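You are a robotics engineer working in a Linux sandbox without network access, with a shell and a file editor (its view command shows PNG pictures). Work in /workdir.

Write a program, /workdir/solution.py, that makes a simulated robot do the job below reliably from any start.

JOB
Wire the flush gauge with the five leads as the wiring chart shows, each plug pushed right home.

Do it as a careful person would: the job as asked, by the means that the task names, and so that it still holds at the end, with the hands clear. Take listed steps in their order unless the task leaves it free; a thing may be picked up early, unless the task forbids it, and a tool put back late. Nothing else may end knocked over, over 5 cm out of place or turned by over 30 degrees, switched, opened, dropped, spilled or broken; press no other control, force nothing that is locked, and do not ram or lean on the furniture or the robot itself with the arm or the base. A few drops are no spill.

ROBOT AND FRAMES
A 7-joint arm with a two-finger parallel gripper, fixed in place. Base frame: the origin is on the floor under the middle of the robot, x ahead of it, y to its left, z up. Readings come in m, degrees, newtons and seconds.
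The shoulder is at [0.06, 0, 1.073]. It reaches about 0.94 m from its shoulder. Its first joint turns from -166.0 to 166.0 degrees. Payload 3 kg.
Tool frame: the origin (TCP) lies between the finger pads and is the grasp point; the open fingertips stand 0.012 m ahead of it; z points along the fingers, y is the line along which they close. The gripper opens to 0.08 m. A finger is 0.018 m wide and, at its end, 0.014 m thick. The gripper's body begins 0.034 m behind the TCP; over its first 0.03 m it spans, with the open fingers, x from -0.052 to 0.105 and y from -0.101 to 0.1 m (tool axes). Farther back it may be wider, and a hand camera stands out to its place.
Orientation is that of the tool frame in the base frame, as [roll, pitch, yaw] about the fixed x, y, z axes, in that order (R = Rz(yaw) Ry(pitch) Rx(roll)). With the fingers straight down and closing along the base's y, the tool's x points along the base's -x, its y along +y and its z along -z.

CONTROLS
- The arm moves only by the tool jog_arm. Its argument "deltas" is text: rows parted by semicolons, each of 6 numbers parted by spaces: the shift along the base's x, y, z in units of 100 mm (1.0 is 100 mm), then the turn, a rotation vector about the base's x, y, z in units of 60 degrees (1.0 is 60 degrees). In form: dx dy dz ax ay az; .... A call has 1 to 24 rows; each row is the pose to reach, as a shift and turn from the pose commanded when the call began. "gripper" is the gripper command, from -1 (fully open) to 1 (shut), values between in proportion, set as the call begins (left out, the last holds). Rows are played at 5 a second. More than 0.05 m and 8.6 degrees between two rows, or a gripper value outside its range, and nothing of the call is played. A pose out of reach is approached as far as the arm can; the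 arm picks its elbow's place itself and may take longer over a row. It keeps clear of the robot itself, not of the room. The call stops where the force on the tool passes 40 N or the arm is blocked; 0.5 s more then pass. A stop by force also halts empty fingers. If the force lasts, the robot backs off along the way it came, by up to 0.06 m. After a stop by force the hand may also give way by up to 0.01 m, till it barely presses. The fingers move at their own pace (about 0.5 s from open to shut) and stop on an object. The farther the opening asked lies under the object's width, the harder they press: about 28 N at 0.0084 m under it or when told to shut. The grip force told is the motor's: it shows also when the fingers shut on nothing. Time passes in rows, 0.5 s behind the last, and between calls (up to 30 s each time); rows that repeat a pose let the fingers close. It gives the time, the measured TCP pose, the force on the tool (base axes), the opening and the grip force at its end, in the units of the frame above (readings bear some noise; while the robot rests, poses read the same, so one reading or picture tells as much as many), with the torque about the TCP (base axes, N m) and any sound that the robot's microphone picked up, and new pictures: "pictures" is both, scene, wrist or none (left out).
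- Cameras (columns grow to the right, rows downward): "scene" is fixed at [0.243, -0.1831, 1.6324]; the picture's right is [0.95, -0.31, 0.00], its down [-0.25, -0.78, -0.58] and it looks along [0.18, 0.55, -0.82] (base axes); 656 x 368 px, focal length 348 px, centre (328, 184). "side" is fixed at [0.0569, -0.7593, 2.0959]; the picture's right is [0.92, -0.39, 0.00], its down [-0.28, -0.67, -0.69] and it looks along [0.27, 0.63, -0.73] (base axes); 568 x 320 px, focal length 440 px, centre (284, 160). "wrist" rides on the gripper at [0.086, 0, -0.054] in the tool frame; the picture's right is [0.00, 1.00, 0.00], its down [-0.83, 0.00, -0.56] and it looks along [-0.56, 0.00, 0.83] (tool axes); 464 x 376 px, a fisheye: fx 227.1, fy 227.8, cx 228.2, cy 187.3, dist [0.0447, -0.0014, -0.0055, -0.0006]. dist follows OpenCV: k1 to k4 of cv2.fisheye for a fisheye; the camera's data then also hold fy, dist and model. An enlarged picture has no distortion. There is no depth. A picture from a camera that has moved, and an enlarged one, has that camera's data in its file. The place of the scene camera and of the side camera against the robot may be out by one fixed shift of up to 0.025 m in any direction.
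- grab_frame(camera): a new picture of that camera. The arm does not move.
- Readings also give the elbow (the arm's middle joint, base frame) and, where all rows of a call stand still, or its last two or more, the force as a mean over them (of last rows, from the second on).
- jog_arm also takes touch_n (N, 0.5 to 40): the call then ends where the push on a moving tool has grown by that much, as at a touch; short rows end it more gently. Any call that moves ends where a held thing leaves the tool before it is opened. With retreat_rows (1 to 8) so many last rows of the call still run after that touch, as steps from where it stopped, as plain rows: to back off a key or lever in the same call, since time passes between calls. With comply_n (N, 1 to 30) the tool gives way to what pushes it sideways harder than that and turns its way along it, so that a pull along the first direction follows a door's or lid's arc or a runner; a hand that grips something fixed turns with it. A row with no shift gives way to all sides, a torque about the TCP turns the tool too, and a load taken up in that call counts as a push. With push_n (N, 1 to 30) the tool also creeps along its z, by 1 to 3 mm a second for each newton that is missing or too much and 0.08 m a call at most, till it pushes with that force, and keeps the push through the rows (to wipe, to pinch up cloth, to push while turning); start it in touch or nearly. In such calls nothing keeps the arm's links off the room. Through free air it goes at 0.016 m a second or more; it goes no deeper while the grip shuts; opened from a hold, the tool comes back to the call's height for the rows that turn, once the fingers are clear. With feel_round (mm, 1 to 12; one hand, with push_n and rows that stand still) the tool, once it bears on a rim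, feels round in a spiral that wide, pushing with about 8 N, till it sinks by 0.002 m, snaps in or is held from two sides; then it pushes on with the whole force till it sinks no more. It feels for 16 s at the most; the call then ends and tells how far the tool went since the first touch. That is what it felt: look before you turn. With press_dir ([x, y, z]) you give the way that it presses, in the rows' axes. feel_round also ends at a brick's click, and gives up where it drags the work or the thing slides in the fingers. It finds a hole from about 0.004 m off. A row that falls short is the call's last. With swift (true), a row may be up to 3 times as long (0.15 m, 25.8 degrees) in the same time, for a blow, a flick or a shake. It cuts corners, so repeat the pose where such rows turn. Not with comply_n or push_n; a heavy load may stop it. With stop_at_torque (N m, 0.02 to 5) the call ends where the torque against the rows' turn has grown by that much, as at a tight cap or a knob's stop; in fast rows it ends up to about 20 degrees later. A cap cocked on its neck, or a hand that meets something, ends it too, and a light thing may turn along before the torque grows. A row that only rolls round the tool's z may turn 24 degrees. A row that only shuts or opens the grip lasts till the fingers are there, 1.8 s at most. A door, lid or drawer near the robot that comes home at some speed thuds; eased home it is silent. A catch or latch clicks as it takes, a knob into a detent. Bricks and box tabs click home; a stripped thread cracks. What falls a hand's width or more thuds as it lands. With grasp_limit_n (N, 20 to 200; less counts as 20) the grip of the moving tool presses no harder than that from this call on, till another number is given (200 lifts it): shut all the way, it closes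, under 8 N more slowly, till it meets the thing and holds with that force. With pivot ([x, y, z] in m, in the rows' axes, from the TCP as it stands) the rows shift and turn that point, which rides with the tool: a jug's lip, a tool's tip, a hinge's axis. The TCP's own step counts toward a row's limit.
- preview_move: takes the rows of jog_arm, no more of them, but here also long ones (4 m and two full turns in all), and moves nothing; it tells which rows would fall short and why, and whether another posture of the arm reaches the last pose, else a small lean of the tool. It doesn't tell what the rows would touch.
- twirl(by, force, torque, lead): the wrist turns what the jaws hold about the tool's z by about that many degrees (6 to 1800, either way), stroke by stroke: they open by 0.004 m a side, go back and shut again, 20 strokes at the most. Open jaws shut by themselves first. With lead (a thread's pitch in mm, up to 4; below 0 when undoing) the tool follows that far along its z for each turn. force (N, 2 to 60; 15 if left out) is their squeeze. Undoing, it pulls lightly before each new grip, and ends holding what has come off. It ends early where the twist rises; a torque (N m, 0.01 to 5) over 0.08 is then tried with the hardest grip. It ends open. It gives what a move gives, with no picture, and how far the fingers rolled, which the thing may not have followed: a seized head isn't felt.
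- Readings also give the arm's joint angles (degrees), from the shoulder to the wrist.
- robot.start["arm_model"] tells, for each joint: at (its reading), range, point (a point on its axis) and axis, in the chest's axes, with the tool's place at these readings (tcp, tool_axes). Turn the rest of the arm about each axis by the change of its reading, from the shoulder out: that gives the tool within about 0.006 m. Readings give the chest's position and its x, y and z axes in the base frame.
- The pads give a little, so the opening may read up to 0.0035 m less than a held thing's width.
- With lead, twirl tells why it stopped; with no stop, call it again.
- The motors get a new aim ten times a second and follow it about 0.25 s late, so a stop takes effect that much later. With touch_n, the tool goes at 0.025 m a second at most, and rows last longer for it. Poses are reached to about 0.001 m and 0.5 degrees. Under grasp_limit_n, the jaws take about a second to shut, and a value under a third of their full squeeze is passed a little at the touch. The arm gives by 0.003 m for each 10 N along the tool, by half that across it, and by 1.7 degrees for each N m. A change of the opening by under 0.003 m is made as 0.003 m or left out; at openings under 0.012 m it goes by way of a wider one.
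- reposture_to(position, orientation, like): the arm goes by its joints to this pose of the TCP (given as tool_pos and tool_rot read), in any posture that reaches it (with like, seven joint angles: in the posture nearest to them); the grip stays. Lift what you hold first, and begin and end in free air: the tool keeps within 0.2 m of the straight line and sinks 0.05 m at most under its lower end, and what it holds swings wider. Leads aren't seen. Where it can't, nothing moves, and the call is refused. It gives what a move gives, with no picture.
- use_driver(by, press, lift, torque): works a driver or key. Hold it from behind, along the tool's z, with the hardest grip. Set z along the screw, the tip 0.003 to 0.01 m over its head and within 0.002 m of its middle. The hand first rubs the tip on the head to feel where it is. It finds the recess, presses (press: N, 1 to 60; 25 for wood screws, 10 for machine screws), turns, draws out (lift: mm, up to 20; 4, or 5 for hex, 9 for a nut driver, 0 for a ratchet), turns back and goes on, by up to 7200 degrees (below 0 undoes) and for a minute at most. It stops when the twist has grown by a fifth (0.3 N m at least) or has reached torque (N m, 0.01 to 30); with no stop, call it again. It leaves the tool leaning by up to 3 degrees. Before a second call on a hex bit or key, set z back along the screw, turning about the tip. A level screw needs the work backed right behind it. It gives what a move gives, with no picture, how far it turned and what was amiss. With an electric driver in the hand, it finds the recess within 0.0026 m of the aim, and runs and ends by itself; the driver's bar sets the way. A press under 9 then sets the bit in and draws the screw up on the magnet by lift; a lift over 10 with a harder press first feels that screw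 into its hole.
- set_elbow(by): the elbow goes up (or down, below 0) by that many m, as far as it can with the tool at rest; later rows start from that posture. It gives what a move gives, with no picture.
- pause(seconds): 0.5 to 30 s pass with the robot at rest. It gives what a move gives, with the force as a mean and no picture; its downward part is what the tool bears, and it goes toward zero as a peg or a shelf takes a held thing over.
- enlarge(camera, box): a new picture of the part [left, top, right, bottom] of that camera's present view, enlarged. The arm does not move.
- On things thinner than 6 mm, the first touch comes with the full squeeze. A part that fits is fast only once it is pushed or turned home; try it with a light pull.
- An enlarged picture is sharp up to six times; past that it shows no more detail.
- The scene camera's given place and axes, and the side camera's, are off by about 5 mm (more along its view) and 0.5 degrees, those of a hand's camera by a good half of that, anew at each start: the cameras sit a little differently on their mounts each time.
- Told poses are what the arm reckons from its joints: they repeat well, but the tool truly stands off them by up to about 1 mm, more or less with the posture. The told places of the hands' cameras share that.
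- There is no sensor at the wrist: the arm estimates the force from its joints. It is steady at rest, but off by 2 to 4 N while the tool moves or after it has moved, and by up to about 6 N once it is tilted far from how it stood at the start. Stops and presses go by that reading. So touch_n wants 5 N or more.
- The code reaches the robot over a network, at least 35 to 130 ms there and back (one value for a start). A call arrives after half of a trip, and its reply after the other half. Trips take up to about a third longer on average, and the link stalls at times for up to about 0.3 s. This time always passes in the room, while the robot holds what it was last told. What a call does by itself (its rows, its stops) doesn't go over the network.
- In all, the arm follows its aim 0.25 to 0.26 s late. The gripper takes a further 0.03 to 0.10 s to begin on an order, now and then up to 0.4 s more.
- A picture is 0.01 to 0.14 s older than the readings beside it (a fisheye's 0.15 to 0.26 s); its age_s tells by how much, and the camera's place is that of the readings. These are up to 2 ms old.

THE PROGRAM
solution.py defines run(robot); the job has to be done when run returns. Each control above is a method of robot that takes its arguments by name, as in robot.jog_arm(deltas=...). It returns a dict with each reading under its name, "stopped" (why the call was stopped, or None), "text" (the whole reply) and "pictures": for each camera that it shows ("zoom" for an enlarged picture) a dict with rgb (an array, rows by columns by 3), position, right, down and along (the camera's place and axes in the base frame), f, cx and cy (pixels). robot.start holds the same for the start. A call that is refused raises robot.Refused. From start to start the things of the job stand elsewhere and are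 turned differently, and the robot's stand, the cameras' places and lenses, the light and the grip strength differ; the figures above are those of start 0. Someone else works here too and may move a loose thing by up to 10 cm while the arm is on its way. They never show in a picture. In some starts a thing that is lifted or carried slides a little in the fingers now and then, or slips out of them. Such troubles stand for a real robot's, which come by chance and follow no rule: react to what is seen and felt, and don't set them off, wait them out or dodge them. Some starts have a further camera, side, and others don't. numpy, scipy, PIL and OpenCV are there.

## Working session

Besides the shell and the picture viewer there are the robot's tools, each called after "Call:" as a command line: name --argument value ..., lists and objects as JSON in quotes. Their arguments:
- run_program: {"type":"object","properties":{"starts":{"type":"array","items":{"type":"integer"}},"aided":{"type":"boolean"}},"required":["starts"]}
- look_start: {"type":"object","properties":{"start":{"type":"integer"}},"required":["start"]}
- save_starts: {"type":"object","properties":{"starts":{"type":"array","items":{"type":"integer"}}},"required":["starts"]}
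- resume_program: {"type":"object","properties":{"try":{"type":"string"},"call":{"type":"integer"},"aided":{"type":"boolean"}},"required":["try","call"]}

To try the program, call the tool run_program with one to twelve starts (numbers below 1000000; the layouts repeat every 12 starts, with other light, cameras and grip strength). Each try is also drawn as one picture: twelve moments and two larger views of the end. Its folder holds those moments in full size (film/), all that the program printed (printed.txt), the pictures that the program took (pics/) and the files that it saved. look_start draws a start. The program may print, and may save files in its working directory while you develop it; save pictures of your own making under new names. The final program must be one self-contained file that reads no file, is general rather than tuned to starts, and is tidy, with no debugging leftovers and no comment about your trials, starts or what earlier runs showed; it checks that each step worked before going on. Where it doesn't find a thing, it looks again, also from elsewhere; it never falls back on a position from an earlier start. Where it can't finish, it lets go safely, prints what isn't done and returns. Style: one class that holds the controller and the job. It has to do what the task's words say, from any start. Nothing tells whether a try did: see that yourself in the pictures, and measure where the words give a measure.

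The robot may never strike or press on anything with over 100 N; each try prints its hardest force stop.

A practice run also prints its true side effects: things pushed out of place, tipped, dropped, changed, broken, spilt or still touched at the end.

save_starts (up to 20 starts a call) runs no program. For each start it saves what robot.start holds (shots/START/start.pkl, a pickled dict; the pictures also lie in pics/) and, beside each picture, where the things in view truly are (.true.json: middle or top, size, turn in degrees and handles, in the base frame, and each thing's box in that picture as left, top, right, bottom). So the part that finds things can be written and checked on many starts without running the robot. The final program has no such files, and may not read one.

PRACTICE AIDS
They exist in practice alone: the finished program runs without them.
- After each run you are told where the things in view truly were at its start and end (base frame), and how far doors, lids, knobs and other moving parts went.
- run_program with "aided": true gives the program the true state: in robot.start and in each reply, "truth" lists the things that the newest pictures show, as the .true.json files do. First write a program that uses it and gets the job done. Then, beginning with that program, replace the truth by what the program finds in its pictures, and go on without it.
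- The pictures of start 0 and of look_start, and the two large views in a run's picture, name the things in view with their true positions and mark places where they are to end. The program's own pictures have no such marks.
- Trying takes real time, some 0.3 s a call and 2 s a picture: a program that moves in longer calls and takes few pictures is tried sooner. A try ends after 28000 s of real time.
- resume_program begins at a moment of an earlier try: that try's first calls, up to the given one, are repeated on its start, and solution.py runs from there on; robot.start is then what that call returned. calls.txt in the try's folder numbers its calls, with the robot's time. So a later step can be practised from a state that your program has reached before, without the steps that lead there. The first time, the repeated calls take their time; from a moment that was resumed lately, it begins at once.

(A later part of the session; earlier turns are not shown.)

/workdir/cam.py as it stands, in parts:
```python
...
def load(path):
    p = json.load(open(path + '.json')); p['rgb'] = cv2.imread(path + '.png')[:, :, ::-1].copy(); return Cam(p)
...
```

```bash
cd /workdir; cat src/30_bench.py src/40_plan.py
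```

```text
    # ------------------------------------------------------------------ the leads

    def map_grid(self):
        """The map's cells as points, at the height of a plug's middle."""
        half = (np.array(MAP_SHAPE) - 1) * MAP_STEP / 2
        return plane_grid(self.place(*(MAP_CORNER - half), ROUND[2]), -self.frame[1], -self.frame[0], *half[::-1], MAP_STEP)

    def hidden(self, view, grid):
        """Which points of a grid show the gauge, a plug that is in or a finger in a view."""
        points = grid[1::3, 1::3]
        in_tool = [(place - view.tool_position) @ view.tool_axes for place in (view.origin, points)]
        met = (rays_meet(self.in_gauge(view.origin), self.in_gauge(points), self.fixed_boxes(), 0.003)
               | rays_meet(*in_tool, finger_boxes(view.opening, view.opening), 0.002))
        return cv2.resize(met.astype(np.uint8), grid.shape[1::-1], interpolation=cv2.INTER_NEAREST) > 0

    def map_leads(self, view, grid):
        """A mask for each lead on a piece of the map, and the mask of what was seen."""
        rgb = rectify(view, grid)
        seen = ~np.isnan(rgb[..., 0]) & ~self.hidden(view, grid)
        depth = self.in_gauge(grid[:, :1])[..., 0]
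        on_bench = seen & (depth > 0.007 - BENCH_DEPTH)
        rgb[~on_bench] = np.median(rgb[on_bench][::7], 0) if on_bench.any() else 0.0
        shares = likenesses(rgb, cv2.medianBlur(rgb.astype(np.uint8), 61))
        masks = {colour: (share > 0.38) & on_bench for colour, share in shares.items()}
        glaring = ndimage.binary_fill_holes(morph(shares['black'] > 0.3, cv2.MORPH_CLOSE, 3)) & (shares['black'] > 0.12)
        masks['black'] |= morph(glaring & morph(masks['black'], cv2.MORPH_CLOSE, 23), cv2.MORPH_OPEN, 9) & on_bench
        shaded = distances(np.any([masks[colour] for colour in CHROMA], 0)) < 0.0065
        labels, count = ndimage.label(masks['black'], np.ones((3, 3)))
        masks['black'] &= (np.bincount(labels[~shaded & (depth < 0.0)], minlength=count + 1) > 40)[labels]
        return masks, seen

    def find_plugs(self, masks, grid):
        """The loose plugs on a piece of the map, each with a score."""
        anything = morph(np.any(list(masks.values()), 0), cv2.MORPH_CLOSE, 3)
        for colour, mask in masks.items():
            bridged = morph(mask, cv2.MORPH_CLOSE, 3) | morph(mask, cv2.MORPH_CLOSE, 9) & anything
            for blob in blobs(morph(bridged, cv2.MORPH_OPEN, 11), 130)[:4]:
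                score, cell, angle = max(match_plug(bridged, blob, shape) for shape in shapes_of(colour))
                if score > 0.55:
                    yield changed(new_plug(colour, grid[cell], self.facing + angle), score=score)

    def gap(self, left):
        """How far the plug of a socket is seen to stand out from home; NaN if it is not seen there."""
        plug = self.plugged[left]
        guess = changed(plug, middle=plug.middle - 0.004 * self.frame[0])
        seen = fit_plug(guess, self.zoom(guess.middle, 0.04), along=8.0, left=3.0, turn=12.0)
        plain = seen.score > 0.45 and askew(seen.heading, self.facing) < 5.0
        return (plug.middle - seen.middle) @ self.frame[0] if plain else np.nan

    def scan(self, offset):
        """Maps the cords and the loose plugs from above. While in doubt it also inspects the plugs that are in."""
        grid, inspecting = self.map_grid(), self.in_doubt
        lefts = self.in_gauge(grid[0])[:, 1]
        stations = (np.array([0.41, 0.14, -0.13, -0.4]) + offset)[::1 if self.in_gauge(self.position)[1] > 0.0 else -1]
        nearest = np.full(MAP_SHAPE, np.inf)
        self.cords, self.in_doubt = {colour: np.zeros(MAP_SHAPE, bool) for colour in self.wiring}, False
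        found, gaps = [], {}
        for station in stations:
            position = self.place(-0.11, station, 0.29)
            outward = (position - self.shoulder) * (1.0, 1.0, 0.0)
            pose = position - unit(outward) * max(np.linalg.norm(outward) - 0.72, 0.0), self.facing, -12.0, 0.0
            if not (station != stations[0] and self.move(pose, 0.045) or self.fly(pose)):
                self.in_doubt |= inspecting
                continue
            self.settle(0.8)
            if inspecting:
                gaps |= {left: self.gap(left) for left in self.plugged if stations[abs(stations - left).argmin()] == station}
            view = self.zoom(self.place(-0.165, station, 0.0), 0.23)
            piece = np.s_[:, slice(*np.nonzero(abs(lefts - station) < 0.3)[0][[0, -1]])]
            masks, seen = self.map_leads(view, grid[piece])
            distance = np.where(seen, abs(lefts[piece[1]] - self.in_gauge(view.origin)[1]), np.inf)
            for colour, mask in masks.items():
                np.copyto(self.cords[colour][piece], mask, where=distance < nearest[piece])
            nearest[piece] = np.minimum(nearest[piece], distance)
            found += [(plug.score - np.linalg.norm((plug.middle - view.origin)[:2]), plug)
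                      for plug in self.find_plugs(masks, grid[piece])]
        usual = min(np.nanmedian([0.0, *gaps.values()]), 0.001)
        self.suspects |= {left: np.nan_to_num(gap) for left, gap in gaps.items() if not gap < usual + 0.0017}
        self.loose = []
        for _, plug in sorted(found, key=lambda entry: -entry[0]):
            apart = [np.linalg.norm(other.middle - plug.middle) for other in self.loose if other.colour == plug.colour]
            if len(apart) < len(self.free_sockets(plug.colour)) and min(apart, default=1.0) > 0.02:
                self.loose.append(plug)

    def side_view(self, plug):
        """A picture of a loose plug from its side; None if the hand cannot get there."""
        heights, poses = self.heights(), []
        for turn, lean in itertools.product((90.0, -90.0, 65.0, -65.0, 115.0, -115.0), (14.0, 0.0)):
            heading = self.unwound(plug.middle, plug.heading + turn)[0]
            pose = plug.middle - 0.045 * ahead(heading) + 0.09 * UP, heading, lean, 0.0
            if self.strain(pose) < 0.9 and self.fits(raised(pose, -0.015), 0.08, heights):
                poses.append((self.strain(pose) ** 2 + abs(abs(turn) - 90.0) / 50.0 + (14.0 - lean) / 40.0
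                              + 0.001 * abs(heading - self.facing), pose))
        if not poses or not self.approach(min(poses, key=FIRST)[1], 0.0):
            return None
        self.settle()
        return self.zoom(plug.middle, 0.045)

    def rested(self, plug, view):
        """A plug moved along the line of sight until it rests on the bench."""
        ray = plug.middle - view.origin
        return changed(plug, middle=plug.middle + ray / ray[2] * (self.origin[2] + plug.shape[2] - plug.middle[2]))

    def sight(self, plug, side):
        """A plug as it lies now, from a view from behind it and one from its side. Cords may lift either of its ends."""
        self.settle()
        behind = self.zoom(plug.middle, 0.04)
        level = [fit_plug(self.rested(changed(plug, shape=shape), behind), behind, along=8.0, left=7.0, turn=10.0)
                 for shape in shapes_of(plug.colour)]
        both = []
        for seen in level if side else ():
            seen = fit_plug(fit_plug(seen, side, along=10.0, up=8.0, pitch=20.0), behind, left=3.0, turn=6.0)
            seen = fit_plug(seen, side, along=2.0, up=2.0, pitch=5.0)
            again = fit_plug(seen, behind, left=1.0, up=2.0, turn=2.0)
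            middle = (seen.middle + again.middle) / 2
            resting = self.origin[2] + seen.shape[2] + seen.shape[0] * np.radians(abs(seen.pitch))
            if middle[2] < resting + 0.0018:
                middle[2] = resting
            both.append(changed(again, middle=middle, score=min(again.score, seen.score)))
        return max([seen for seen in both if seen.score > 0.5] or level, key=lambda seen: seen.score)
    # ------------------------------------------------------------------ planning

    def free_sockets(self, colour):
        return [left for left in self.wiring[colour] if left not in self.plugged]

    def footprint(self, plug, before, behind, margin):
        """The cells under a plug's body, made longer at its ends and wider."""
        length, width, _ = plug.shape
        corners = [(along, side * (width + margin), 0.0) for along, side in (
            (length + before, 1), (length + before, -1), (-length - behind, -1), (-length - behind, 1))]
        rows, columns = cells(self.in_gauge(plug.middle + corners @ plug_axes(plug.heading, 0.0).T))
        return cv2.fillConvexPoly(np.zeros(MAP_SHAPE, np.uint8), np.c_[columns, rows].astype(np.int32), 1) > 0

    def heights(self, plugs=()):
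        """The map of how high the hand has to stay to clear the gauge, the plugs that are in and some loose plugs."""
        heights = np.full(MAP_SHAPE, -1.0, np.float32)
        for plug in plugs:
            heights[self.footprint(plug, 0.002, RELIEF, 0.002)] = 0.021
        for low, high in np.array(self.fixed_boxes()):
            rows, columns = cells(np.array([high + 0.002, low - 0.002]))
            patch = heights[rows[0]:rows[1] + 1, columns[0]:columns[1] + 1]
            patch[:] = np.maximum(patch, high[2] + 0.003)
        return heights

    def other_leads(self, colour):
        return morph(np.any([mask for other, mask in self.cords.items() if other != colour], 0), cv2.MORPH_OPEN, 2)

    def lies_on(self, upper, lower):
        """Tells whether a lead lies on another: whether that one is seen in several pieces beside it."""
        beside = distances(self.cords[upper]) < 0.0045
        whole = self.cords[lower] | (distances(self.cords[lower]) < 0.006) & ~beside
        return sum((piece & beside & self.cords[lower]).any() for piece in blobs(whole, 300)) > 1

    def tangle(self, plug):
        """A cost for lifting a plug's lead from under loose leads: the more, the nearer to the edge their ends would swing."""
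        (depth, left, _), cost = self.in_gauge(plug.middle), 0.0
        for other in self.loose:
            if other.colour != plug.colour and len(self.free_sockets(other.colour)) == 2 and self.lies_on(other.colour, plug.colour):
                place = self.in_gauge(other.middle)
                cost += max(-place[0] - 0.15, 0.0) * (30.0 if place[0] < depth and abs(place[1] - left) < 0.3 else 10.0)
        return cost

    def surroundings(self, plug):
        """What is around a plug: the heights of other things, how far cords and their arches are, and whether it is covered."""
        others = self.other_leads(plug.colour)
        own = morph(self.cords[plug.colour] & ~self.footprint(plug, 0.005, 0.04, 0.005), cv2.MORPH_OPEN, 2)
        top = self.footprint(plug, -0.003, -0.003, -0.003) | self.footprint(plug, PIN, RELIEF + 0.005, 0.002 - plug.shape[1])
        arches = np.zeros(MAP_SHAPE, bool)
        for colour in {seated.colour for seated in self.plugged.values()} - {plug.colour}:
            arches[:ARCH_ROWS] |= self.cords[colour][:ARCH_ROWS]
        return SimpleNamespace(heights=self.heights([other for other in self.loose if other is not plug]),
                               cords=distances(others | own), arches=distances(arches),
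                               covered=(others & top).sum() > 10 and len(self.free_sockets(plug.colour)) == 2)

    def hand(self, pose, opening):
        """Points on the hand at a pose, in the gauge's frame."""
        return self.in_gauge(pose[0]) + hand_points(round(opening, 3)) @ (self.frame @ attitude(*pose[1:])).T

    def fits(self, pose, opening, heights):
        points = self.hand(pose, opening)
        return bool((points[:, 2] > heights[cells(points)]).all())

    def room(self, grasp, cords):
        """How far the fingertips of a grasp stay from cords."""
        points = self.hand(grasp.pose, grasp.opening)
        return cords[cells(points[points[:, 2] < points[:, 2].min() + 0.005])].min()

    def grasp_at(self, point, heading, lean, width, skew, tips):
        """A grasp on something of a width that lies askew to the hand, with the fingertips so high over the bench."""
        height = tips + 0.012 * np.cos(np.radians(lean)) + 0.009 * abs(np.sin(np.radians(lean)))
        position, angle = np.r_[point[:2], self.origin[2] + height], np.radians(skew)
        opening = (width + 0.005) / np.cos(angle) + 0.018 * np.tan(angle) + max(0.013 - width, 0.004)
        return SimpleNamespace(pose=(position, self.unwound(position, heading)[0], lean, 0.0), width=width, opening=opening)

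    def body_grasp(self, plug, around, lean, back):
        """The cost of a grasp on a plug's body, some way back from its middle, and that grasp; None if it cannot be made."""
        where = plug.middle - back * ahead(plug.heading), plug.heading, lean, 2.0 * plug.shape[1], 0.0
        grasp = self.grasp_at(*where, 0.002)
        strain = self.strain(grasp.pose)
        if strain > 1.0 or not self.fits(grasp.pose, grasp.opening, around.heights):
            return None
        room = self.room(grasp, around.cords)
        cost = 0.6 * strain ** 2 + 50.0 * max(0.006 - room, 0.0) + 0.025 * max(lean - 14.0, 0.0) + 3.5 * around.covered
        camera = self.in_gauge(grasp.pose[0] + attitude(*grasp.pose[1:]) @ CAMERA_PLACE)
        cost += 2.0 * (lean > 14.0 and around.arches[cells(camera)] < 0.035)
        if room > 0.0015:
            return cost, grasp
        return cost + 0.5 + abs(lean) / 40.0, self.grasp_at(*where, CORD_WIDTH + 0.001)

    def lined_up(self, plug, pose, left, gap, roll):
        """The pose in which a hand that took a plug at a pose holds it square to a socket, with a gap to the face."""
        held = (plug.middle - pose[0]) @ attitude(*pose[1:]) * (1.0, 0.0, 1.0)
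        angles = self.facing, pose[2] - plug.pitch, roll
        return self.place(-gap - plug.shape[0], left, SOCKET_HEIGHT) - attitude(*angles) @ held, *angles

    def plug_grasps(self, plug, around, left):
        """The grasps with which a loose plug can go into a socket, with their costs."""
        for lean, back in itertools.product((14.0, 7.0, 21.0, 28.0, 0.0), (0.003, 0.007, 0.0, 0.012)):
            found = self.body_grasp(plug, around, lean, back)
            if not found:
                continue
            cost, grasp = found
            homes = [self.lined_up(plug, grasp.pose, left, 0.0, roll)
                     for roll in ((0.0, 6.0, 12.0, -6.0, -12.0) if plug.shape == ROUND else (0.0,))]
            for extra, home in sorted(((self.strain(home) ** 2 + 0.01 * abs(home[3]), home) for home in homes), key=FIRST):
                if extra < 0.9 and self.fits(home, grasp.opening, around.heights):
                    extra += 0.004 * abs(lean - 12.0) + 15.0 * abs(back - 0.003)
                    yield cost + extra, changed(grasp, socket=left, roll=home[3])
                    break

    def cord_grasps(self, colour):
        """The grasps on a lead's cord, with their costs. Before the gauge the fingers stand off centre."""
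        heights, others, grid = self.heights(self.loose), distances(self.other_leads(colour)), self.map_grid()
        headings = self.facing + np.arange(0.0, 360.0, 15.0)
        places, angles = centre_line(self.cords[colour])
        for k in np.unique(places // 8, axis=0, return_index=True)[1]:
            point, course = grid[tuple(places[k])], self.facing + angles[k]
            aside = max(self.in_gauge(point)[0] + 0.024, 0.0)
            for heading, lean in itertools.product(headings[askew(headings, course) < 40.0], (0.0, -18.0, 18.0)):
                grasp = self.grasp_at(point - aside * self.frame[0], heading, lean, CORD_WIDTH, askew(heading, course), 0.0)
                grasp = changed(grasp, opening=grasp.opening + 2.0 * aside)
                if aside < 0.025 and self.fits(grasp.pose, grasp.opening, heights) and self.strain(grasp.pose) < 1.0:
                    yield (0.6 * self.strain(grasp.pose) ** 2 + (askew(heading, course) / 55.0) ** 2 + 0.01 * abs(lean)
                           + 20.0 * aside + 3.0 / (1.0 + (self.room(grasp, others) / 0.003) ** 2)), grasp

    def crowding(self, colour, middles, headings):
        """A cost for each place where a plug might be laid, for being near other leads, the gauge or an edge."""
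        others = distances(self.other_leads(colour))
        clear = np.min([others[cells(self.in_gauge(middles + along * ahead(headings)))] for along in (-0.03, 0.0, 0.03)], 0)
        depths, lefts, _ = self.in_gauge(middles).T
        radii = np.linalg.norm((middles - self.shoulder)[:, :2], axis=1)
        return (1.5 * np.exp(-clear / 0.02) + 25.0 * (abs(depths + 0.175) - 0.045).clip(0.0)
                + 40.0 * (abs(lefts) - 0.55).clip(0.0) + 12.0 * (abs(radii - 0.55) - 0.19).clip(0.0))

    def lay_line(self, plug):
        """The poses through which a hanging lead is laid along the bench, so that its far plug comes to lie as given.

        The hand lets the tip down and goes round it on an arc, which keeps the cord just taut. It heads along the line as
        far as the wrist turns, which lays a flat plug on its face.
        """
        over = np.r_[plug.middle[:2], self.origin[2]] + 0.045 * ahead(plug.heading)
        heading = max(self.facing + wrap(plug.heading + 180.0 - self.facing), bearing(over - self.shoulder) - 100.0)
        arc = [(HANG * np.sin(angle) - HANG_BACK, HANG * np.cos(angle)) for angle in np.radians(np.arange(12.0, 60.0, 6.0))]
        return [(over + HANG_BACK * ahead(heading) - along * ahead(plug.heading) + height * UP, heading, 14.0, 0.0)
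                for along, height in [(0.0, LIFT), (0.0, HANG - 0.005), *arc, (0.43, 0.27)]]

    def ease(self, plug, lefts):
        """The cost of taking a plug to one of some sockets, should it come to lie a little nearer the gauge than given."""
        around = SimpleNamespace(heights=self.heights(), cords=np.ones(MAP_SHAPE), arches=np.ones(MAP_SHAPE), covered=False)
        plug = changed(plug, middle=plug.middle + 0.03 * self.frame[0])
        return min([3.0] + [cost for left in lefts for cost, _ in self.plug_grasps(plug, around, left)])

    def landing(self, colour, left):
        """The cost of the best place for a lead's far plug while the other goes into a socket, and the plug in that place."""
        middles = self.map_grid()[250:400:10, ::10].reshape(-1, 3)
        depths, sideways, _ = (self.in_gauge(middles) - (-0.12, left, 0.0)).T
        headings = self.facing + np.copysign(90.0, sideways)
        other, = set(self.wiring[colour]) - {left}
        costs = (self.crowding(colour, middles, headings) + 30.0 * (np.hypot(depths, sideways) - 0.45).clip(0.0)
                 + 20.0 * (0.4 - abs(sideways)).clip(0.0) ** 2 + 0.5 * (sideways * (other - left) < 0.0)
                 + 0.7 * (colour == 'black') * (sideways > 0.0))
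        for middle in self.landings[colour]:
            costs += 0.5 * (np.linalg.norm(middles - middle, axis=1) < 0.06)
        options = []
        for k in np.argsort(costs):
            plug = new_plug(colour, middles[k], headings[k])
            if self.strain(self.lay_line(plug)[0]) < 0.75:
                options.append((costs[k] + self.ease(plug, [other]), plug))
                if len(options) > 60 or min(options, key=FIRST)[0] < costs[k] + 0.3:
                    break
        return min(options, key=FIRST)

    def out_of_reach(self, colour, places, spare):
        """A cost for each place to which a lead that has a plug in does not reach with some length to spare."""
        return sum(30.0 * (np.linalg.norm(places - self.place(-0.12, left, 0.0), axis=1) + spare - 0.45).clip(0.0)
                   for left in self.wiring[colour] if left in self.plugged)

    def drag_goal(self, plug, pose):
        """The pose to which a cord is drawn from a pose, so that the plug that trails it ends where it can be taken."""
        level = np.r_[pose[0][:2], plug.middle[2]]
        goals = plane_grid(level, *self.frame[:2], 0.24, 0.12, 0.02).reshape(-1, 3)
        length, middles = np.linalg.norm(plug.middle - level), plug.middle
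        for share in np.linspace(0.0, 1.0, 25):
            places = level + share * (goals - level)
            middles = places + length * unit(middles - places)
        stiffness = np.clip(1.1 - length / 0.22, 0.0, 1.0)
        straight = np.copysign(length, (plug.middle - level) @ ahead(pose[1])) * ahead(pose[1])
        middles = goals + length * unit(stiffness * straight + (1.0 - stiffness) * (middles - goals))
        headings, ways = bearing(middles - goals), np.linalg.norm(goals - level, axis=1)
        costs = (self.crowding(plug.colour, middles, headings) + self.out_of_reach(plug.colour, goals, length)
                 + 8.0 * abs(ways - 0.14) ** 2 + 40.0 * (abs(self.in_gauge(goals)[:, 0] + 0.2) - 0.08).clip(0.0)
                 + 2.0 * (np.linalg.norm(middles - plug.middle, axis=1) < 0.04)
                 + 2.0 * ((goals - level) @ unit(plug.middle - level) > 0.2 * ways))
        options, heights = [(np.inf, pose)], self.heights()
        for k in np.argsort(costs):
            goal = pose[0] + goals[k] - level, pose[1], 0.0, 0.0
            if len(options) < 30 and self.strain(goal) < 0.9 and all(
                    self.fits(raised(passed, 0.01), 0.03, heights) for passed in between(pose, goal, 0.01)):
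                trailed = new_plug(plug.colour, middles[k], headings[k])
                options.append((costs[k] + self.ease(trailed, self.free_sockets(plug.colour)), goal))
        return min(options, key=FIRST)[1]

    def cord_options(self, colour, left):
        """The steps that move a lead by its cord: a drag from just behind a plug, else a fetch for a socket."""
        tries = len(self.tried[colour])
        for cost, grasp in self.cord_grasps(colour):
            far, plug = min([(0.25, None)] + [(np.linalg.norm(plug.middle - grasp.pose[0]), plug)
                                              for plug in self.loose if plug.colour == colour], key=FIRST)
            if plug:
                hemmed = min(self.strain((self.place(-0.25, *self.in_gauge(grasp.pose[0])[1:]), grasp.pose[1], 0.0, 0.0)), 1.0)
                yield cost + 4.0 * abs(far - 0.08) + 0.7 * hemmed + 0.15 * tries, self.drag, plug, grasp
            if left is not None:
                yield cost + 3.0 * far + 1.5, self.fetch, new_plug(colour, *grasp.pose[:2]), changed(grasp, socket=left)

    def options(self, colour):
        """The steps that can come next for a lead: cost, method, plug and grasp.

        A lead that is begun is finished first. Of the others, those come first that have to be moved by their cords, then
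        the one with flat plugs, then those nearest the gauge, which the plugs that are in would hem in.
        """
        free = self.free_sockets(colour)
        plugs = [(plug, self.surroundings(plug)) for plug in self.loose if plug.colour == colour]
        direct = [(cost, self.connect, plug, grasp) for (plug, around), left in itertools.product(plugs, free)
                  for cost, grasp in self.plug_grasps(plug, around, left)]
        awkward = min([np.inf] + [option[0] for option in direct]) > 2.0 or len(self.tried[colour]) > 1
        if len(free) < 2:
            options = direct + [(-3.0 if left in self.suspects else 2.5, self.replug, self.plugged[left], self.plugged[left].grasp)
                                for left in self.wiring[colour] if left in self.plugged and (free or left in self.suspects)]
            if free and awkward:
                options += [(1.5 + cost, *option) for cost, *option in self.cord_options(colour, None)]
            return options
        landings = {left: self.landing(colour, left)[0] for left in free}
        rank = 10.0 + 8.0 * np.median(np.r_[0.2, np.nonzero(self.cords[colour])[0] * MAP_STEP]) - 3.0 * (colour == 'black')
        tangles = {id(plug): self.tangle(plug) for plug, _ in plugs}
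        options = [(rank + cost + tangles[id(plug)] + 0.7 * landings[grasp.socket], step, plug, grasp)
                   for cost, step, plug, grasp in direct]
        if awkward:
            rank = rank + 2.0 + 0.7 * min(landings.values()) if direct else 5.0
            options += [(rank + cost, *option) for cost, *option in self.cord_options(colour, min(landings, key=landings.get))]
        return options

    def choice(self):
        """The best step to come next: method, plug and grasp. A grasp that failed before is put off."""
        options = []
        for colour in sorted(self.wiring, key=lambda colour: len(self.free_sockets(colour))):
            if len(self.free_sockets(colour)) == 2 and min([np.inf] + [option[0] for option in options]) < 4.0:
                break
            for cost, step, plug, grasp in self.options(colour):
                near = [np.linalg.norm(position - grasp.pose[0]) < 0.02 for position in self.tried[colour]]
                options.append((cost + 0.2 * len(near) + 0.7 * sum(near), step, plug, grasp))
        return min(options, key=FIRST)[1:] if options else None

    def resting_pose(self, colour):
        """A pose near by at which what is held can be laid down clear of other things, within its cord's reach."""
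        level = self.grasp_at(self.position, self.heading, 14.0, self.width, 0.0, 0.002).pose[0]
        places = plane_grid(level, *self.frame[:2], 0.25, 0.25, 0.01).reshape(-1, 3)
        costs = (self.crowding(colour, places, self.heading) + self.out_of_reach(colour, places, 0.05)
                 + 2.0 * np.linalg.norm(places - level, axis=1))
        heights = self.heights()
        for place in places[np.argsort(costs)[:600]]:
            pose = place, self.heading, self.lean, 0.0
            if self.strain(pose) < 0.9 and self.fits(pose, self.width + 0.025, heights):
                return self.grasp_at(place, self.heading, self.lean, self.width, 0.0, 0.002).pose[0], *pose[1:]
        raise RuntimeError('there is no place for the %s lead' % colour)
```

```bash
cd /workdir; cat src/20_gauge.py src/25_chart.py; cat dev_rec.py exp.py mk.sh lgs.sh
```

```text
    # ------------------------------------------------------------------ the gauge

    def set_frame(self, origin, facing):
        self.origin, self.facing = origin, facing
        self.frame = np.array([ahead(facing), ahead(facing + 90.0), UP])

    def place(self, depth, left, height):
        """A point of the gauge's frame in the base frame."""
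        return self.origin + np.array([depth, left, height]) @ self.frame

    def in_gauge(self, points):
        """Points of the base frame in the gauge's frame."""
        return (points - self.origin) @ self.frame.T

    def fixed_boxes(self):
        """The gauge and the plugs that are in."""
        return GAUGE_BOXES + [((-0.055, left - 0.01, SOCKET_HEIGHT - 0.008), (0.0, left + 0.01, SOCKET_HEIGHT + 0.008))
                              for left in self.plugged]

    def find_gauge(self):
        """Finds the gauge roughly, by the yellow labels on top of its probes."""
        for x, y in ((0.42, 0.3), (0.42, 0.0), (0.4, 0.55), (0.3, 0.3), (0.55, 0.2), (0.42, -0.3)):
            self.move((np.array([x, y, BENCH_LEVEL + 0.36]), 0.0, 0.0, 0.0))
            view = self.look()
            centre = np.array([x + 0.2, y, BENCH_LEVEL + 0.08])
            grid = plane_grid(centre, ahead(-90.0), ahead(180.0), 0.7, 0.3, 0.002)
            tint, brightness = chroma(rectify(view, grid), np.median(view.rgb[60:240, 80:-80], (0, 1)))
            yellow = (tint[..., 1] < -0.7) & (abs(tint[..., 0] - 0.25) < 0.35) & (brightness > -0.6)
            labels = [grid[blob].mean(0) for blob in blobs(morph(morph(yellow, cv2.MORPH_CLOSE, 7), cv2.MORPH_OPEN, 9), 60)
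                      if (brightness[morph(blob, cv2.MORPH_DILATE, 7) & ~blob] < -0.6).mean() > 0.25]
            for four in itertools.combinations(sorted(labels[:8], key=lambda p: -p[1]), 4):
                (left, middle), misfit = np.polyfit(PROBES, np.array(four)[:, :2], 1, full=True)[:2]
                if misfit.sum() < 0.02 ** 2 and abs(np.linalg.norm(left) - 1.0) < 0.1:
                    facing = bearing(left) - 90.0
                    self.set_frame(np.r_[middle, BENCH_LEVEL] - 0.02 * ahead(facing), facing)
                    return
        raise RuntimeError('the gauge was not found')

    def face_grid(self, centre, half_width, half_height, step):
        return plane_grid(centre, -self.frame[1], -UP, half_width, half_height, step)

    def find_socket(self, view, guess, kind, reach):
        """Where a socket's middle shows on the plane of the faces, or None."""
        step, flat = 0.00025, kind not in LABELS
        half_width, half_height = 0.011 if flat else 0.0075, 0.0075
        x, y, _ = np.moveaxis(plane_grid(np.zeros(3), *np.eye(3)[:2], half_width, half_height, step), -1, 0)
        outside = np.maximum(abs(x) - 0.0067, abs(y) - 0.0029) if flat else np.hypot(x, y) - 0.0033
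        template = np.clip(outside / step + 0.5, 0.0, 1.0)
        if kind in ('probe', 'readout'):
            template -= np.clip((outside - 0.0008) / step + 0.5, 0.0, 1.0)
        template = cv2.GaussianBlur(template.astype(np.float32), (0, 0), 1.3)
        grey = rectify(view, self.face_grid(guess, half_width + reach, half_height + reach, step)).mean(2)
        if np.isnan(grey).any():
            return None
        score = cv2.matchTemplate(grey, template, cv2.TM_CCOEFF_NORMED)
        row, column = np.array(np.unravel_index(score[1:-1, 1:-1].argmax(), np.array(score.shape) - 2)) + 1
        if score[row, column] < 0.62:
            return None
        down, right = (index - (len(line) - 1) / 2 + 0.5 * (line[index - 1] - line[index + 1])
                       / (line[index - 1] - 2.0 * line[index] + line[index + 1] - 1e-9)
                       for index, line in ((row, score[:, column]), (column, score[row])))
        return guess - step * (right * self.frame[1] + down * UP)

    def survey_gauge(self):
        """Fits the gauge's pose and the hand camera's mounting error to the sockets seen from several sides."""
        sights, views = [], []
        for left, distance, turn, lean, roll in (
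                (0.265, 0.22, 0, 15, 0), (0.05, 0.21, -35, 15, 22), (0.025, 0.17, 0, 25, 0), (0.0, 0.23, 0, -5, 0),
                (0.0, 0.21, 35, 15, -22), (-0.255, 0.22, 0, 15, 0), (-0.35, 0.22, 0, 15, 0)):
            target = self.place(0.0, left, SOCKET_HEIGHT)
            self.move(viewpoint(target, distance, self.facing + turn, lean, roll))
            self.settle(1.5)
            view = self.zoom(target, 0.55 * distance)
            views.append(view)
            for offset, kind in SOCKETS.items():
                found = self.find_socket(view, self.place(0.0, offset, SOCKET_HEIGHT), kind, 0.017)
                if found is not None:
                    sights.append((view, offset, project(view, found)))

        def misfit(values):
            left = ahead(np.degrees(values[3]) + 90.0)
            errors = [project(self.mounted(view, values[4:]), values[:3] + offset * left) - pixel for view, offset, pixel in sights]
            return np.r_[np.ravel(errors), values[4:] * 30.0]

        if len(sights) < 12:
            raise RuntimeError('too few sockets were seen')
        guess = np.r_[self.place(0.0, 0.0, SOCKET_HEIGHT), np.radians(self.facing), self.camera_error]
        fit = least_squares(misfit, guess, x_scale=0.001, loss='soft_l1')
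        if np.percentile(abs(fit.fun), 80) > 1.5:
            raise RuntimeError('the sockets do not fit the gauge')
        self.set_frame(fit.x[:3] - SOCKET_HEIGHT * UP, np.degrees(fit.x[3]))
        self.camera_error = fit.x[4:]
        return [self.mounted(view, self.camera_error) for view in views]

    # ------------------------------------------------------------------ the chart

    def read_labels(self, views):
        """The character over each round socket, by the socket's place."""
        labels = {}
        for left, kind in SOCKETS.items():
            if kind in LABELS:
                rise, half, heights = LABELS[kind]
                centre = self.place(0.0, left, SOCKET_HEIGHT + rise)
                for view in sorted(views, key=lambda v: np.linalg.norm(v.origin - centre)):
                    grey = rectify(view, self.face_grid(centre, half, half, 0.00025))[..., 1]
                    if not np.isnan(grey).any() and labels.get(left) is None:
                        labels[left] = character(grey, np.array(heights) / 0.00025,
                                                 lambda middle: np.linalg.norm(middle - len(grey) / 2))
        if any(labels.get(left) is None for left, kind in SOCKETS.items() if kind in LABELS):
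            raise RuntimeError('the labels of the sockets could not be read')
        return labels

    def find_bars(self, view):
        """The left and right end of each lead's coloured bar on the chart, or None."""
        down = -np.cos(CHART_LEAN) * UP - np.sin(CHART_LEAN) * self.frame[0]
        grid = plane_grid(self.place(CHART_DEPTH, 0.0, CHART_HEIGHT), -self.frame[1], down, 0.5, 0.2, 0.001)
        rgb = rectify(view, grid)
        bright = rgb.sum(2) > np.nanpercentile(rgb.sum(2), 85)
        tint, _ = chroma(rgb, np.median(rgb[bright], 0))
        found = []
        for colour in CHROMA:
            found.append([])
            for blob in blobs(likeness(tint, colour) > 0.3, 200):
                rows, columns = np.nonzero(blob)
                ends = np.array([columns.min(), columns.max()])
                if 80 < np.ptp(ends) < 190 and len(rows) < 18 * np.ptp(ends):
                    line = np.polyval(np.polyfit(columns, rows, 1), ends)
                    found[-1].append(grid[line.round().astype(int).clip(0, len(grid) - 1), ends])
        for bars in itertools.product(*found):
            if np.ptp(np.array(bars) @ self.frame[1], axis=0).max() < 0.025:
                return dict(zip(CHROMA, bars))
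        return None

    def read_row(self, view, bar):
        """The last characters of the names left and right of a bar."""
        length, right = np.linalg.norm(bar[1] - bar[0]), unit(bar[1] - bar[0])
        down = np.cross(np.cos(CHART_LEAN) * self.frame[0] - np.sin(CHART_LEAN) * UP, right)
        grids = (plane_grid(centre - 0.03 * length * down, right, down, 0.3 * length, 0.115 * length, length / 300)
                 for centre in (bar[0] - 0.32 * length * right, bar[1] + 0.72 * length * right))
        return [character(rectify(view, grid)[..., 1], (22, 55), lambda middle: -middle[0]) for grid in grids]

    def read_chart(self, labels):
        """Each lead's two sockets, by matching the chart's names with the labels on the gauge."""
        for left, distance, lean in ((0.0, 0.42, 40.0), (0.1, 0.38, 35.0), (-0.1, 0.38, 35.0), (0.0, 0.48, 30.0)):
            self.rise(CLEAR_HEIGHT)
            self.move(viewpoint(self.place(CHART_DEPTH, left, CHART_HEIGHT + 0.07), distance, self.facing, lean, 0.0))
            self.settle()
            bars = self.find_bars(self.look())
            if bars is None:
                continue
            view = self.zoom(np.mean(list(bars.values()), (0, 1)), 0.22)
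            bars = self.find_bars(view) or bars
            rows = [self.read_row(view, bar) for bar in bars.values()]
            if any(mark is None for row in rows for mark in row):
                continue
            sides = []
            for marks, kind in zip(zip(*rows), ('probe', 'channel')):
                lefts = [left for left, other in SOCKETS.items() if other == kind]
                score = np.array(marks) @ np.array([labels[left] for left in lefts]).T
                chosen = linear_sum_assignment(score, maximize=True)
                if score[chosen].min() > 0.6:
                    sides.append([lefts[k] for k in chosen[1]])
            if len(sides) == 2:
                return {**dict(zip(bars, zip(*sides))), 'black': tuple(left for left, kind in SOCKETS.items() if kind not in LABELS)}
        raise RuntimeError('the chart could not be read')


import pickle as _pickle, time as _time
class _Rec:
    """dev only: records every reply"""
    def __init__(s, robot):
        s._r = robot; s.start = robot.start; s.Refused = robot.Refused; s.calls = []
    def __getattr__(s, name):
        f = getattr(s._r, name)
        def call(**kw):
            try: rep = f(**kw)
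            except s._r.Refused as e:
                s.calls.append((name, kw, str(e))); _log('   ! REFUSED', name, e); raise
            s.calls.append((name, kw, _pack(rep))); return rep
        return call
    def save(s):
        _pickle.dump((_pack(s.start), s.calls), open('rec.pkl', 'wb'))
def _pack(rep):
    rep = dict(rep)
    rep['pictures'] = {k: {**p, 'rgb': cv2.imencode('.png', p['rgb'])[1].tobytes()} for k, p in (rep.get('pictures') or {}).items()}
    return rep
def _brief(rep):
    extra = [l for l in rep['text'].split('\n') if l.split(':')[0] not in ('clock','tool_pos','tool_rot','wrist_force','torque','gripper_width','gripper_force','joint angles','elbow','chest position','chest axes') and not l.startswith('joints allow')]
    return 't %s %s %s F %s w %s %s q %s %s' % (rep['clock'], rep['tool_pos'], rep['tool_rot'], rep['wrist_force'], rep['gripper_width'], rep['gripper_force'], [int(q) for q in rep['joint angles']], extra)
np.set_printoptions(precision=4, suppress=True, linewidth=200)

_LOG = open('log.txt', 'w', buffering=1)
_RESUME = None
_CAP = 1600
def _log(*a): print(*a, file=_LOG)
def _mm(p, n=0): return '(' + ','.join('%.*f' % (n, v) for v in _W.in_gauge(np.array(p))*1000) + ')'
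def _f(x):
    if isinstance(x, SimpleNamespace):
        d = vars(x)
        if 'middle' in d: return '<%s%s%s h%.1f p%.1f s%.2f>' % (x.colour, '|' if x.shape == ON_EDGE else '', _mm(x.middle, 1), wrap(x.heading), x.pitch, d.get('score', 0))
        if 'opening' in d and 'pose' in d: return '<G%s h%.0f l%.0f o%.0f ->%s r%.0f>' % (_mm(x.pose[0]), x.pose[1], x.pose[2], x.opening*1000, d.get('socket'), d.get('roll', 0))
        return ''
    if isinstance(x, tuple) and len(x) == 4 and isinstance(x[0], np.ndarray): return '<P%s h%.0f l%.0f r%.0f>' % (_mm(x[0], 1), *x[1:])
    if isinstance(x, (list, tuple)): return ' '.join(_f(v) for v in x)
    if isinstance(x, np.ndarray): return ''
    if isinstance(x, float): return '%.4g' % x
    return str(x)
def _truths(w, since):
    out = {}
    for name, kw, rep in w.robot.calls[since:]:
        if isinstance(rep, dict):
            for t in rep.get('truth') or []:
                if 'plug' in t['name']: out[(t['name'], tuple(np.round(t['centre'], 2)))] = t
    return list(out.values())
def _tf(t): return '%s%s h%.0f t%s' % (t['name'][:3], _mm(t['centre']), wrap(t['yaw'] + 90), t['tilt'])
_STEPS = ('connect', 'fetch', 'replug', 'drag')
def _wrap(name):
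    f = getattr(GaugeWirer, name)
    def g(self, *a, **k):
        global _W; _W = self
        n0, t0 = len(self.robot.calls), _time.process_time()
        if name == 'scan' and self.reply['clock'] > _CAP: raise RuntimeError('CAP')
        if name == 'scan' and self.wiring: _log('PLUGGED #%d' % n0, {l: (p.colour, p.grasp.pose[0].round(5).tolist(), *map(float, p.grasp.pose[1:]), float(p.grasp.width), float(p.grasp.opening)) for l, p in self.plugged.items()})
        if name in _STEPS: _log('#%d t%.0f CHOICE %s %s %s' % (n0, self.reply['clock'], name, a[0].colour, _f(a[1])))
        try: r = f(self, *a, **k)
        except RuntimeError as e:
            if not getattr(e, 'told', 0): _log('#%d-%d %s TROUBLE %s | at %s w%s' % (n0, len(self.robot.calls), name, e, _mm(self.position, 1) if self.origin is not None else '', self.width))
            e.told = 1; raise
        r_ = _f(r) if name not in ('survey_gauge', 'choice', 'read_chart') else ''
        if name == 'scan':
            T = _truths(self, n0)
            r_ = ' '.join('%s(%.0f,%.0f,%.0f)' % (p.colour[:3], *(self.in_gauge(p.middle)[:2]*1000), wrap(p.heading)) for p in sorted(self.loose, key=lambda p: p.colour)) + ' plugged %d' % len(self.plugged)
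            if self.suspects: r_ += ' SUSPECTS %s' % self.suspects
            for t in T:
                d = self.in_gauge(np.array(t['centre']))
                if d[2] > 0.04 and -0.03 < d[0] and min(abs(d[1] - l) for l in SOCKETS) < 0.004:
                    if d[0] < -0.0205 or not any(abs(d[1] - l) < 0.004 for l in self.plugged): r_ += ' ODD ' + _tf(t)
                elif not any(p.colour in t['name'] and np.linalg.norm((p.middle - t['centre'])[:2]) < 0.012 for p in self.loose): r_ += ' MISSED ' + _tf(t)
            if T:
                for p in self.loose:
                    if not any(p.colour in t['name'] and np.linalg.norm((p.middle - t['centre'])[:2]) < 0.012 for t in T): r_ += ' FALSE ' + _f(p)
        if name == 'survey_gauge': _log('STATE', *self.place(0, 0, SOCKET_HEIGHT), self.facing, *self.camera_error)
        if name == 'read_chart': r_ = str(r)
        if name == 'approach':
            if r: return r
            r_ = 'FAILED ' + _f(a[0])
        if name == 'draw_out': r_ = 'landing %s' % _mm(self.landings[a[0]][-1])
        if name == 'gap':
            if abs(r) < 0.001: return r
            r_ = '%s %.1f' % (a[0], r * 1000)
        if name in ('sight', 'in_hand'):
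            T = _truths(self, n0); p = r
            r_ += ' from ' + _f(a[0]) + (' TRUE ' + _tf(min(T, key=lambda t: np.linalg.norm(t['centre'] - p.middle))) if T else '')
        if name == 'side_view': r_ = 'NONE' if r is None else 'h%.0f l%.0f' % (self.heading, self.lean)
        if name in ('take', 'insert', 'tip_over', 'lay'): r_ += ' at %s F%s w%s' % (_mm(self.position, 1), self.reply['wrist_force'], self.width)
        if name in ('plug_in', 'hoist', 'aim', 'carry', 'sweep', 'finish', 'keep_hold', *_STEPS): return r
        _log('#%d-%d t%.0f cpu%.1f %s %s' % (n0, len(self.robot.calls), self.reply['clock'], _time.process_time() - t0, name, r_))
        return r
    setattr(GaugeWirer, name, g)
for _n in ('survey_gauge', 'read_chart', 'scan', 'gap', 'in_hand', 'hoist', 'choice', 'side_view', 'drag_goal', 'insert', 'tip_over', 'sight', 'aim', 'take', 'lay', 'carry', 'sweep', 'draw_out', 'enter', 'push', 'pull_out', 'finish', 'plug_in', 'put_away', 'work', *_STEPS):
    if hasattr(GaugeWirer, _n): _wrap(_n)
_note = GaugeWirer.note
def _note2(self, reply):
    r = _note(self, reply)
    if self.origin is not None and (reply.get('stopped') or 'out of reach' in reply['text'] or reply.get('heard')):
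        _log('   ! #%d %s h%.0f l%.0f F%s w%s %s %s %s' % (len(self.robot.calls) - 1, _mm(self.position, 1), self.heading, self.lean, reply['wrist_force'], self.width, reply.get('stopped') or '', reply.get('heard') or '', 'OUT OF REACH' if 'out of reach' in reply['text'] else ''))
    return r
GaugeWirer.note = _note2
def _set_plugged(w, table):
    for left, (colour, position, heading, lean, roll, width, opening) in table.items():
        plug = new_plug(colour, None, w.facing)
        w.plugged[left] = changed(plug, middle=w.place(-plug.shape[0], left, SOCKET_HEIGHT), grasp=SimpleNamespace(pose=(np.array(position), heading, lean, roll), width=width, opening=opening, socket=left, roll=roll))

def run(robot):
    robot = _Rec(robot)
    if _RESUME:
        robot.start = {**robot.start, **_RESUME['start']}
        def _survey(self):
            v = _RESUME['state']; self.set_frame(np.array(v[:3]) - [0, 0, 0.045], v[3]); self.camera_error = np.array(v[4:]); _set_plugged(self, _RESUME['plugged']); _log('STATE', *v)
        GaugeWirer.find_gauge = GaugeWirer.read_labels = lambda *a: None; GaugeWirer.survey_gauge = _survey
        GaugeWirer.read_chart = lambda *a: {'red': (0.32, 0.05), 'yellow': (0.21, 0.1), 'green': (-0.21, -0.05), 'blue': (-0.3, 0.0), 'black': (-0.1, -0.4)}
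    try:
        GaugeWirer(robot).run()
    finally:
        robot.save()
cd /workdir; cat src/*.py dev_rec.py exp.py $1 > solution.py; python -m pyflakes solution.py 2>/dev/null | head; python -c "import ast;ast.parse(open('solution.py').read())"
for d in runs/$1_start*; do r=$(basename $d); echo == $r; python lg.py $r | grep -v "push 0.00[5-9]\|drag_goal\| work$" | sed 's/ o[0-9]* ->/ >/; s/connect/c/; s/draw_out landing/L/; s/<G//; s/ t[0-9]* / /' | cut -c1-170 | awk '/^#[0-9]+ (c|L) /{printf "%s | ", $0; n=1; next} {if(n)print ""; n=0; print} END{if(n)print ""}'; done
```

```bash
cd /workdir; cat t_q.py; python lg.py 034_start33 | cut -c1-190 | head -80
```

```text
from dv import *; import sys
m=src(); R,w=state(m,sys.argv[1])
for i in range(int(sys.argv[2]),int(sys.argv[3])):
    n,k,r=R.calls[i]
    if isinstance(r,str): print(i,n,r); continue
    if 'tool_pos' not in r: print(i,n); continue
    w.note(r); print(i,n[:5],'t%.0f'%r['clock'],(w.in_gauge(w.position)*1000).round(1),'h%.0f l%.0f r%.0f'%(w.heading,w.lean,w.roll),'F',r['wrist_force'],'w',r['gripper_width'],[int(q) for q in r['joint angles']],r.get('heard') or '',(r['stopped'] or '')[:45],[l[45:150] for l in r['text'].split('\n') if 'reach' in l][:1] or '')
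#41 t60 drag black <G(-58,-320,14) h-45 l18 o32 ->None>
#41 t60 drag_goal <P(-178,-220,14) h-45 l0>
#69 t119 connect black <G(-106,-315,16) h-40 l14 o28 ->-0>
#84 t209 draw_out landing (-210,-540,7)
! #95 (-24,-100,51) h1 l13 F[-1, -0, 0.5] w0.0181 stopped in row 5: it sank and bears again, or is held from two sides
#97 t231 push 0.0051
#114 t256 connect black <G(-207,-510,17) h-100 l28 o28 ->-0>
! #129 (-71,-410,106) h-10 l28 F[0, -1, -1.1] w0.0181 OUT OF REACH
#129 carry TROUBLE what was held did not get to its place | at (-71,-410,106) w0.0181
! #130 (-82,-414,105) h-10 l27 F[2, 0, -1.3] w0.0181 OUT OF REACH
#130 carry TROUBLE what was held did not get to its place | at (-82,-414,105) w0.0181
! REFUSED reposture_to it found no way there; nothing moved
! #133 (-142,-450,138) h-10 l27 F[2, 0, -0.1] w0.018 OUT OF REACH
#133 carry TROUBLE what was held did not get to its place | at (-142,-450,138) w0.018
! REFUSED reposture_to it found no way there; nothing moved
#154 t328 drag black <G(-184,-440,12) h-15 l0 o19 ->None>
#154 t328 drag_goal <P(-204,-480,12) h-15 l0>
#181 t371 drag black <G(-186,-480,12) h-30 l0 o18 ->None>
#181 t371 drag_goal <P(-206,-520,12) h-30 l0>
#208 t415 drag black <G(-216,-493,12) h120 l0 o19 ->None>
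#208 t415 drag_goal <P(-156,-433,12) h120 l0>
#235 t465 connect black <G(-129,-485,17) h-50 l28 o28 ->-0>
#253 t507 push 0.0073
#270 t532 connect green <G(-144,306,15) h90 l7 o23 ->-0.05>
#285 t619 draw_out landing (-210,-490,7)
#297 t632 push 0.0061
#314 t655 connect green <G(-210,-447,15) h-100 l7 o23 ->-0.21>
#333 t703 push 0.0069
#350 t725 connect yellow <G(-167,403,16) h85 l14 o23 ->0.21>
#365 t809 draw_out landing (-130,-180,7)
#376 t822 push 0.0071
#393 t845 replug yellow <G(-19,210,53) h-0 l14 o23 ->0.21>
! #400 (-47,210,52) h-0 l14 F[2, 0, -0.8] w0.0136 pop
#401 t917 draw_out landing (-220,10,7)
#412 t930 push 0.007
#429 t952 connect yellow <G(-211,-19,17) h-70 l28 o23 ->0>
! REFUSED reposture_to it found no way there; nothing moved
#429 aim TROUBLE the arm cannot make the grasp | at (-164,-15,220) w0.0227
#450 t985 connect yellow <G(-211,-22,17) h-70 l0 o23 ->0>
#468 t1030 push 0.007
#485 t1053 connect blue <G(-163,228,16) h95 l14 o23 ->0>
#500 t1139 draw_out landing (-190,-440,7)
#512 t1152 push 0.0076
#529 t1176 connect blue <G(-190,-439,15) h-85 l7 o23 ->-0>
#548 t1221 push 0.0072
#565 t1243 connect red <G(-265,251,16) h85 l14 o23 ->0.32>
#580 t1319 draw_out landing (-220,20,7)
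#590 t1333 push 0.007
#607 t1354 connect red <G(-245,38,16) h-80 l14 o23 ->0.05>
! REFUSED reposture_to it found no way there; nothing moved
#607 aim TROUBLE the arm cannot make the grasp | at (-199,42,220) w0.0227
#628 t1387 connect red <G(-245,40,16) h-80 l14 o23 ->0.05>
! REFUSED reposture_to it found no way there; nothing moved
#628 aim TROUBLE the arm cannot make the grasp | at (-200,44,220) w0.0427
#649 t1420 connect red <G(-245,39,16) h-80 l14 o23 ->0.05>
! REFUSED reposture_to it found no way there; nothing moved
#649 aim TROUBLE the arm cannot make the grasp | at (-199,43,220) w0.0627
#670 t1454 drag red <G(-251,76,12) h90 l0 o21 ->None>
#670 t1454 drag_goal <P(-171,196,12) h90 l0>
#698 t1502 connect red <G(-168,150,16) h-50 l14 o23 ->0.05>
#716 t1540 push 0.0097
#1 t1565 work
```

```bash
cd /workdir; python - <<'E'
import pickle
s,c=pickle.load(open('runs/034_start33/rec.pkl','rb'))
import numpy as np
m=s['arm_model']
for k,v in m.items(): print(k,v)
E
```

```text
at [57.37, -3.39, 0.01, 123.5, -0.01, 59.87, 57.43]
range [[-164.0, 164.0], [-99.0, 99.0], [-164.0, 164.0], [6.0, 174.0], [-164.0, 164.0], [-33.0, 179.0], [-209.0, 119.0]]
point [[0.06, 0.0, 0.0], [0.06, 0.0, 0.0], [0.0499, -0.0157, 0.3154], [0.0943, 0.0537, 0.3203], [0.2957, 0.3683, 0.199], [0.2957, 0.3683, 0.199], [0.3432, 0.4424, 0.092]]
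axis [[0.0, 0.0, 1.0], [-0.8422, 0.5392, 0.0], [-0.0318, -0.0497, 0.9983], [-0.8422, 0.5391, 0.0], [0.4663, 0.7286, -0.5017], [-0.8423, 0.539, -0.0001], [0.0002, 0.0001, -1.0]]
slides [False, False, False, False, False, False, False]
tcp [0.3432, 0.4424, -0.008]
tool_axes [[-1.0, 0.0008, -0.0002], [0.0008, 1.0, 0.0001], [0.0002, 0.0001, -1.0]]
```

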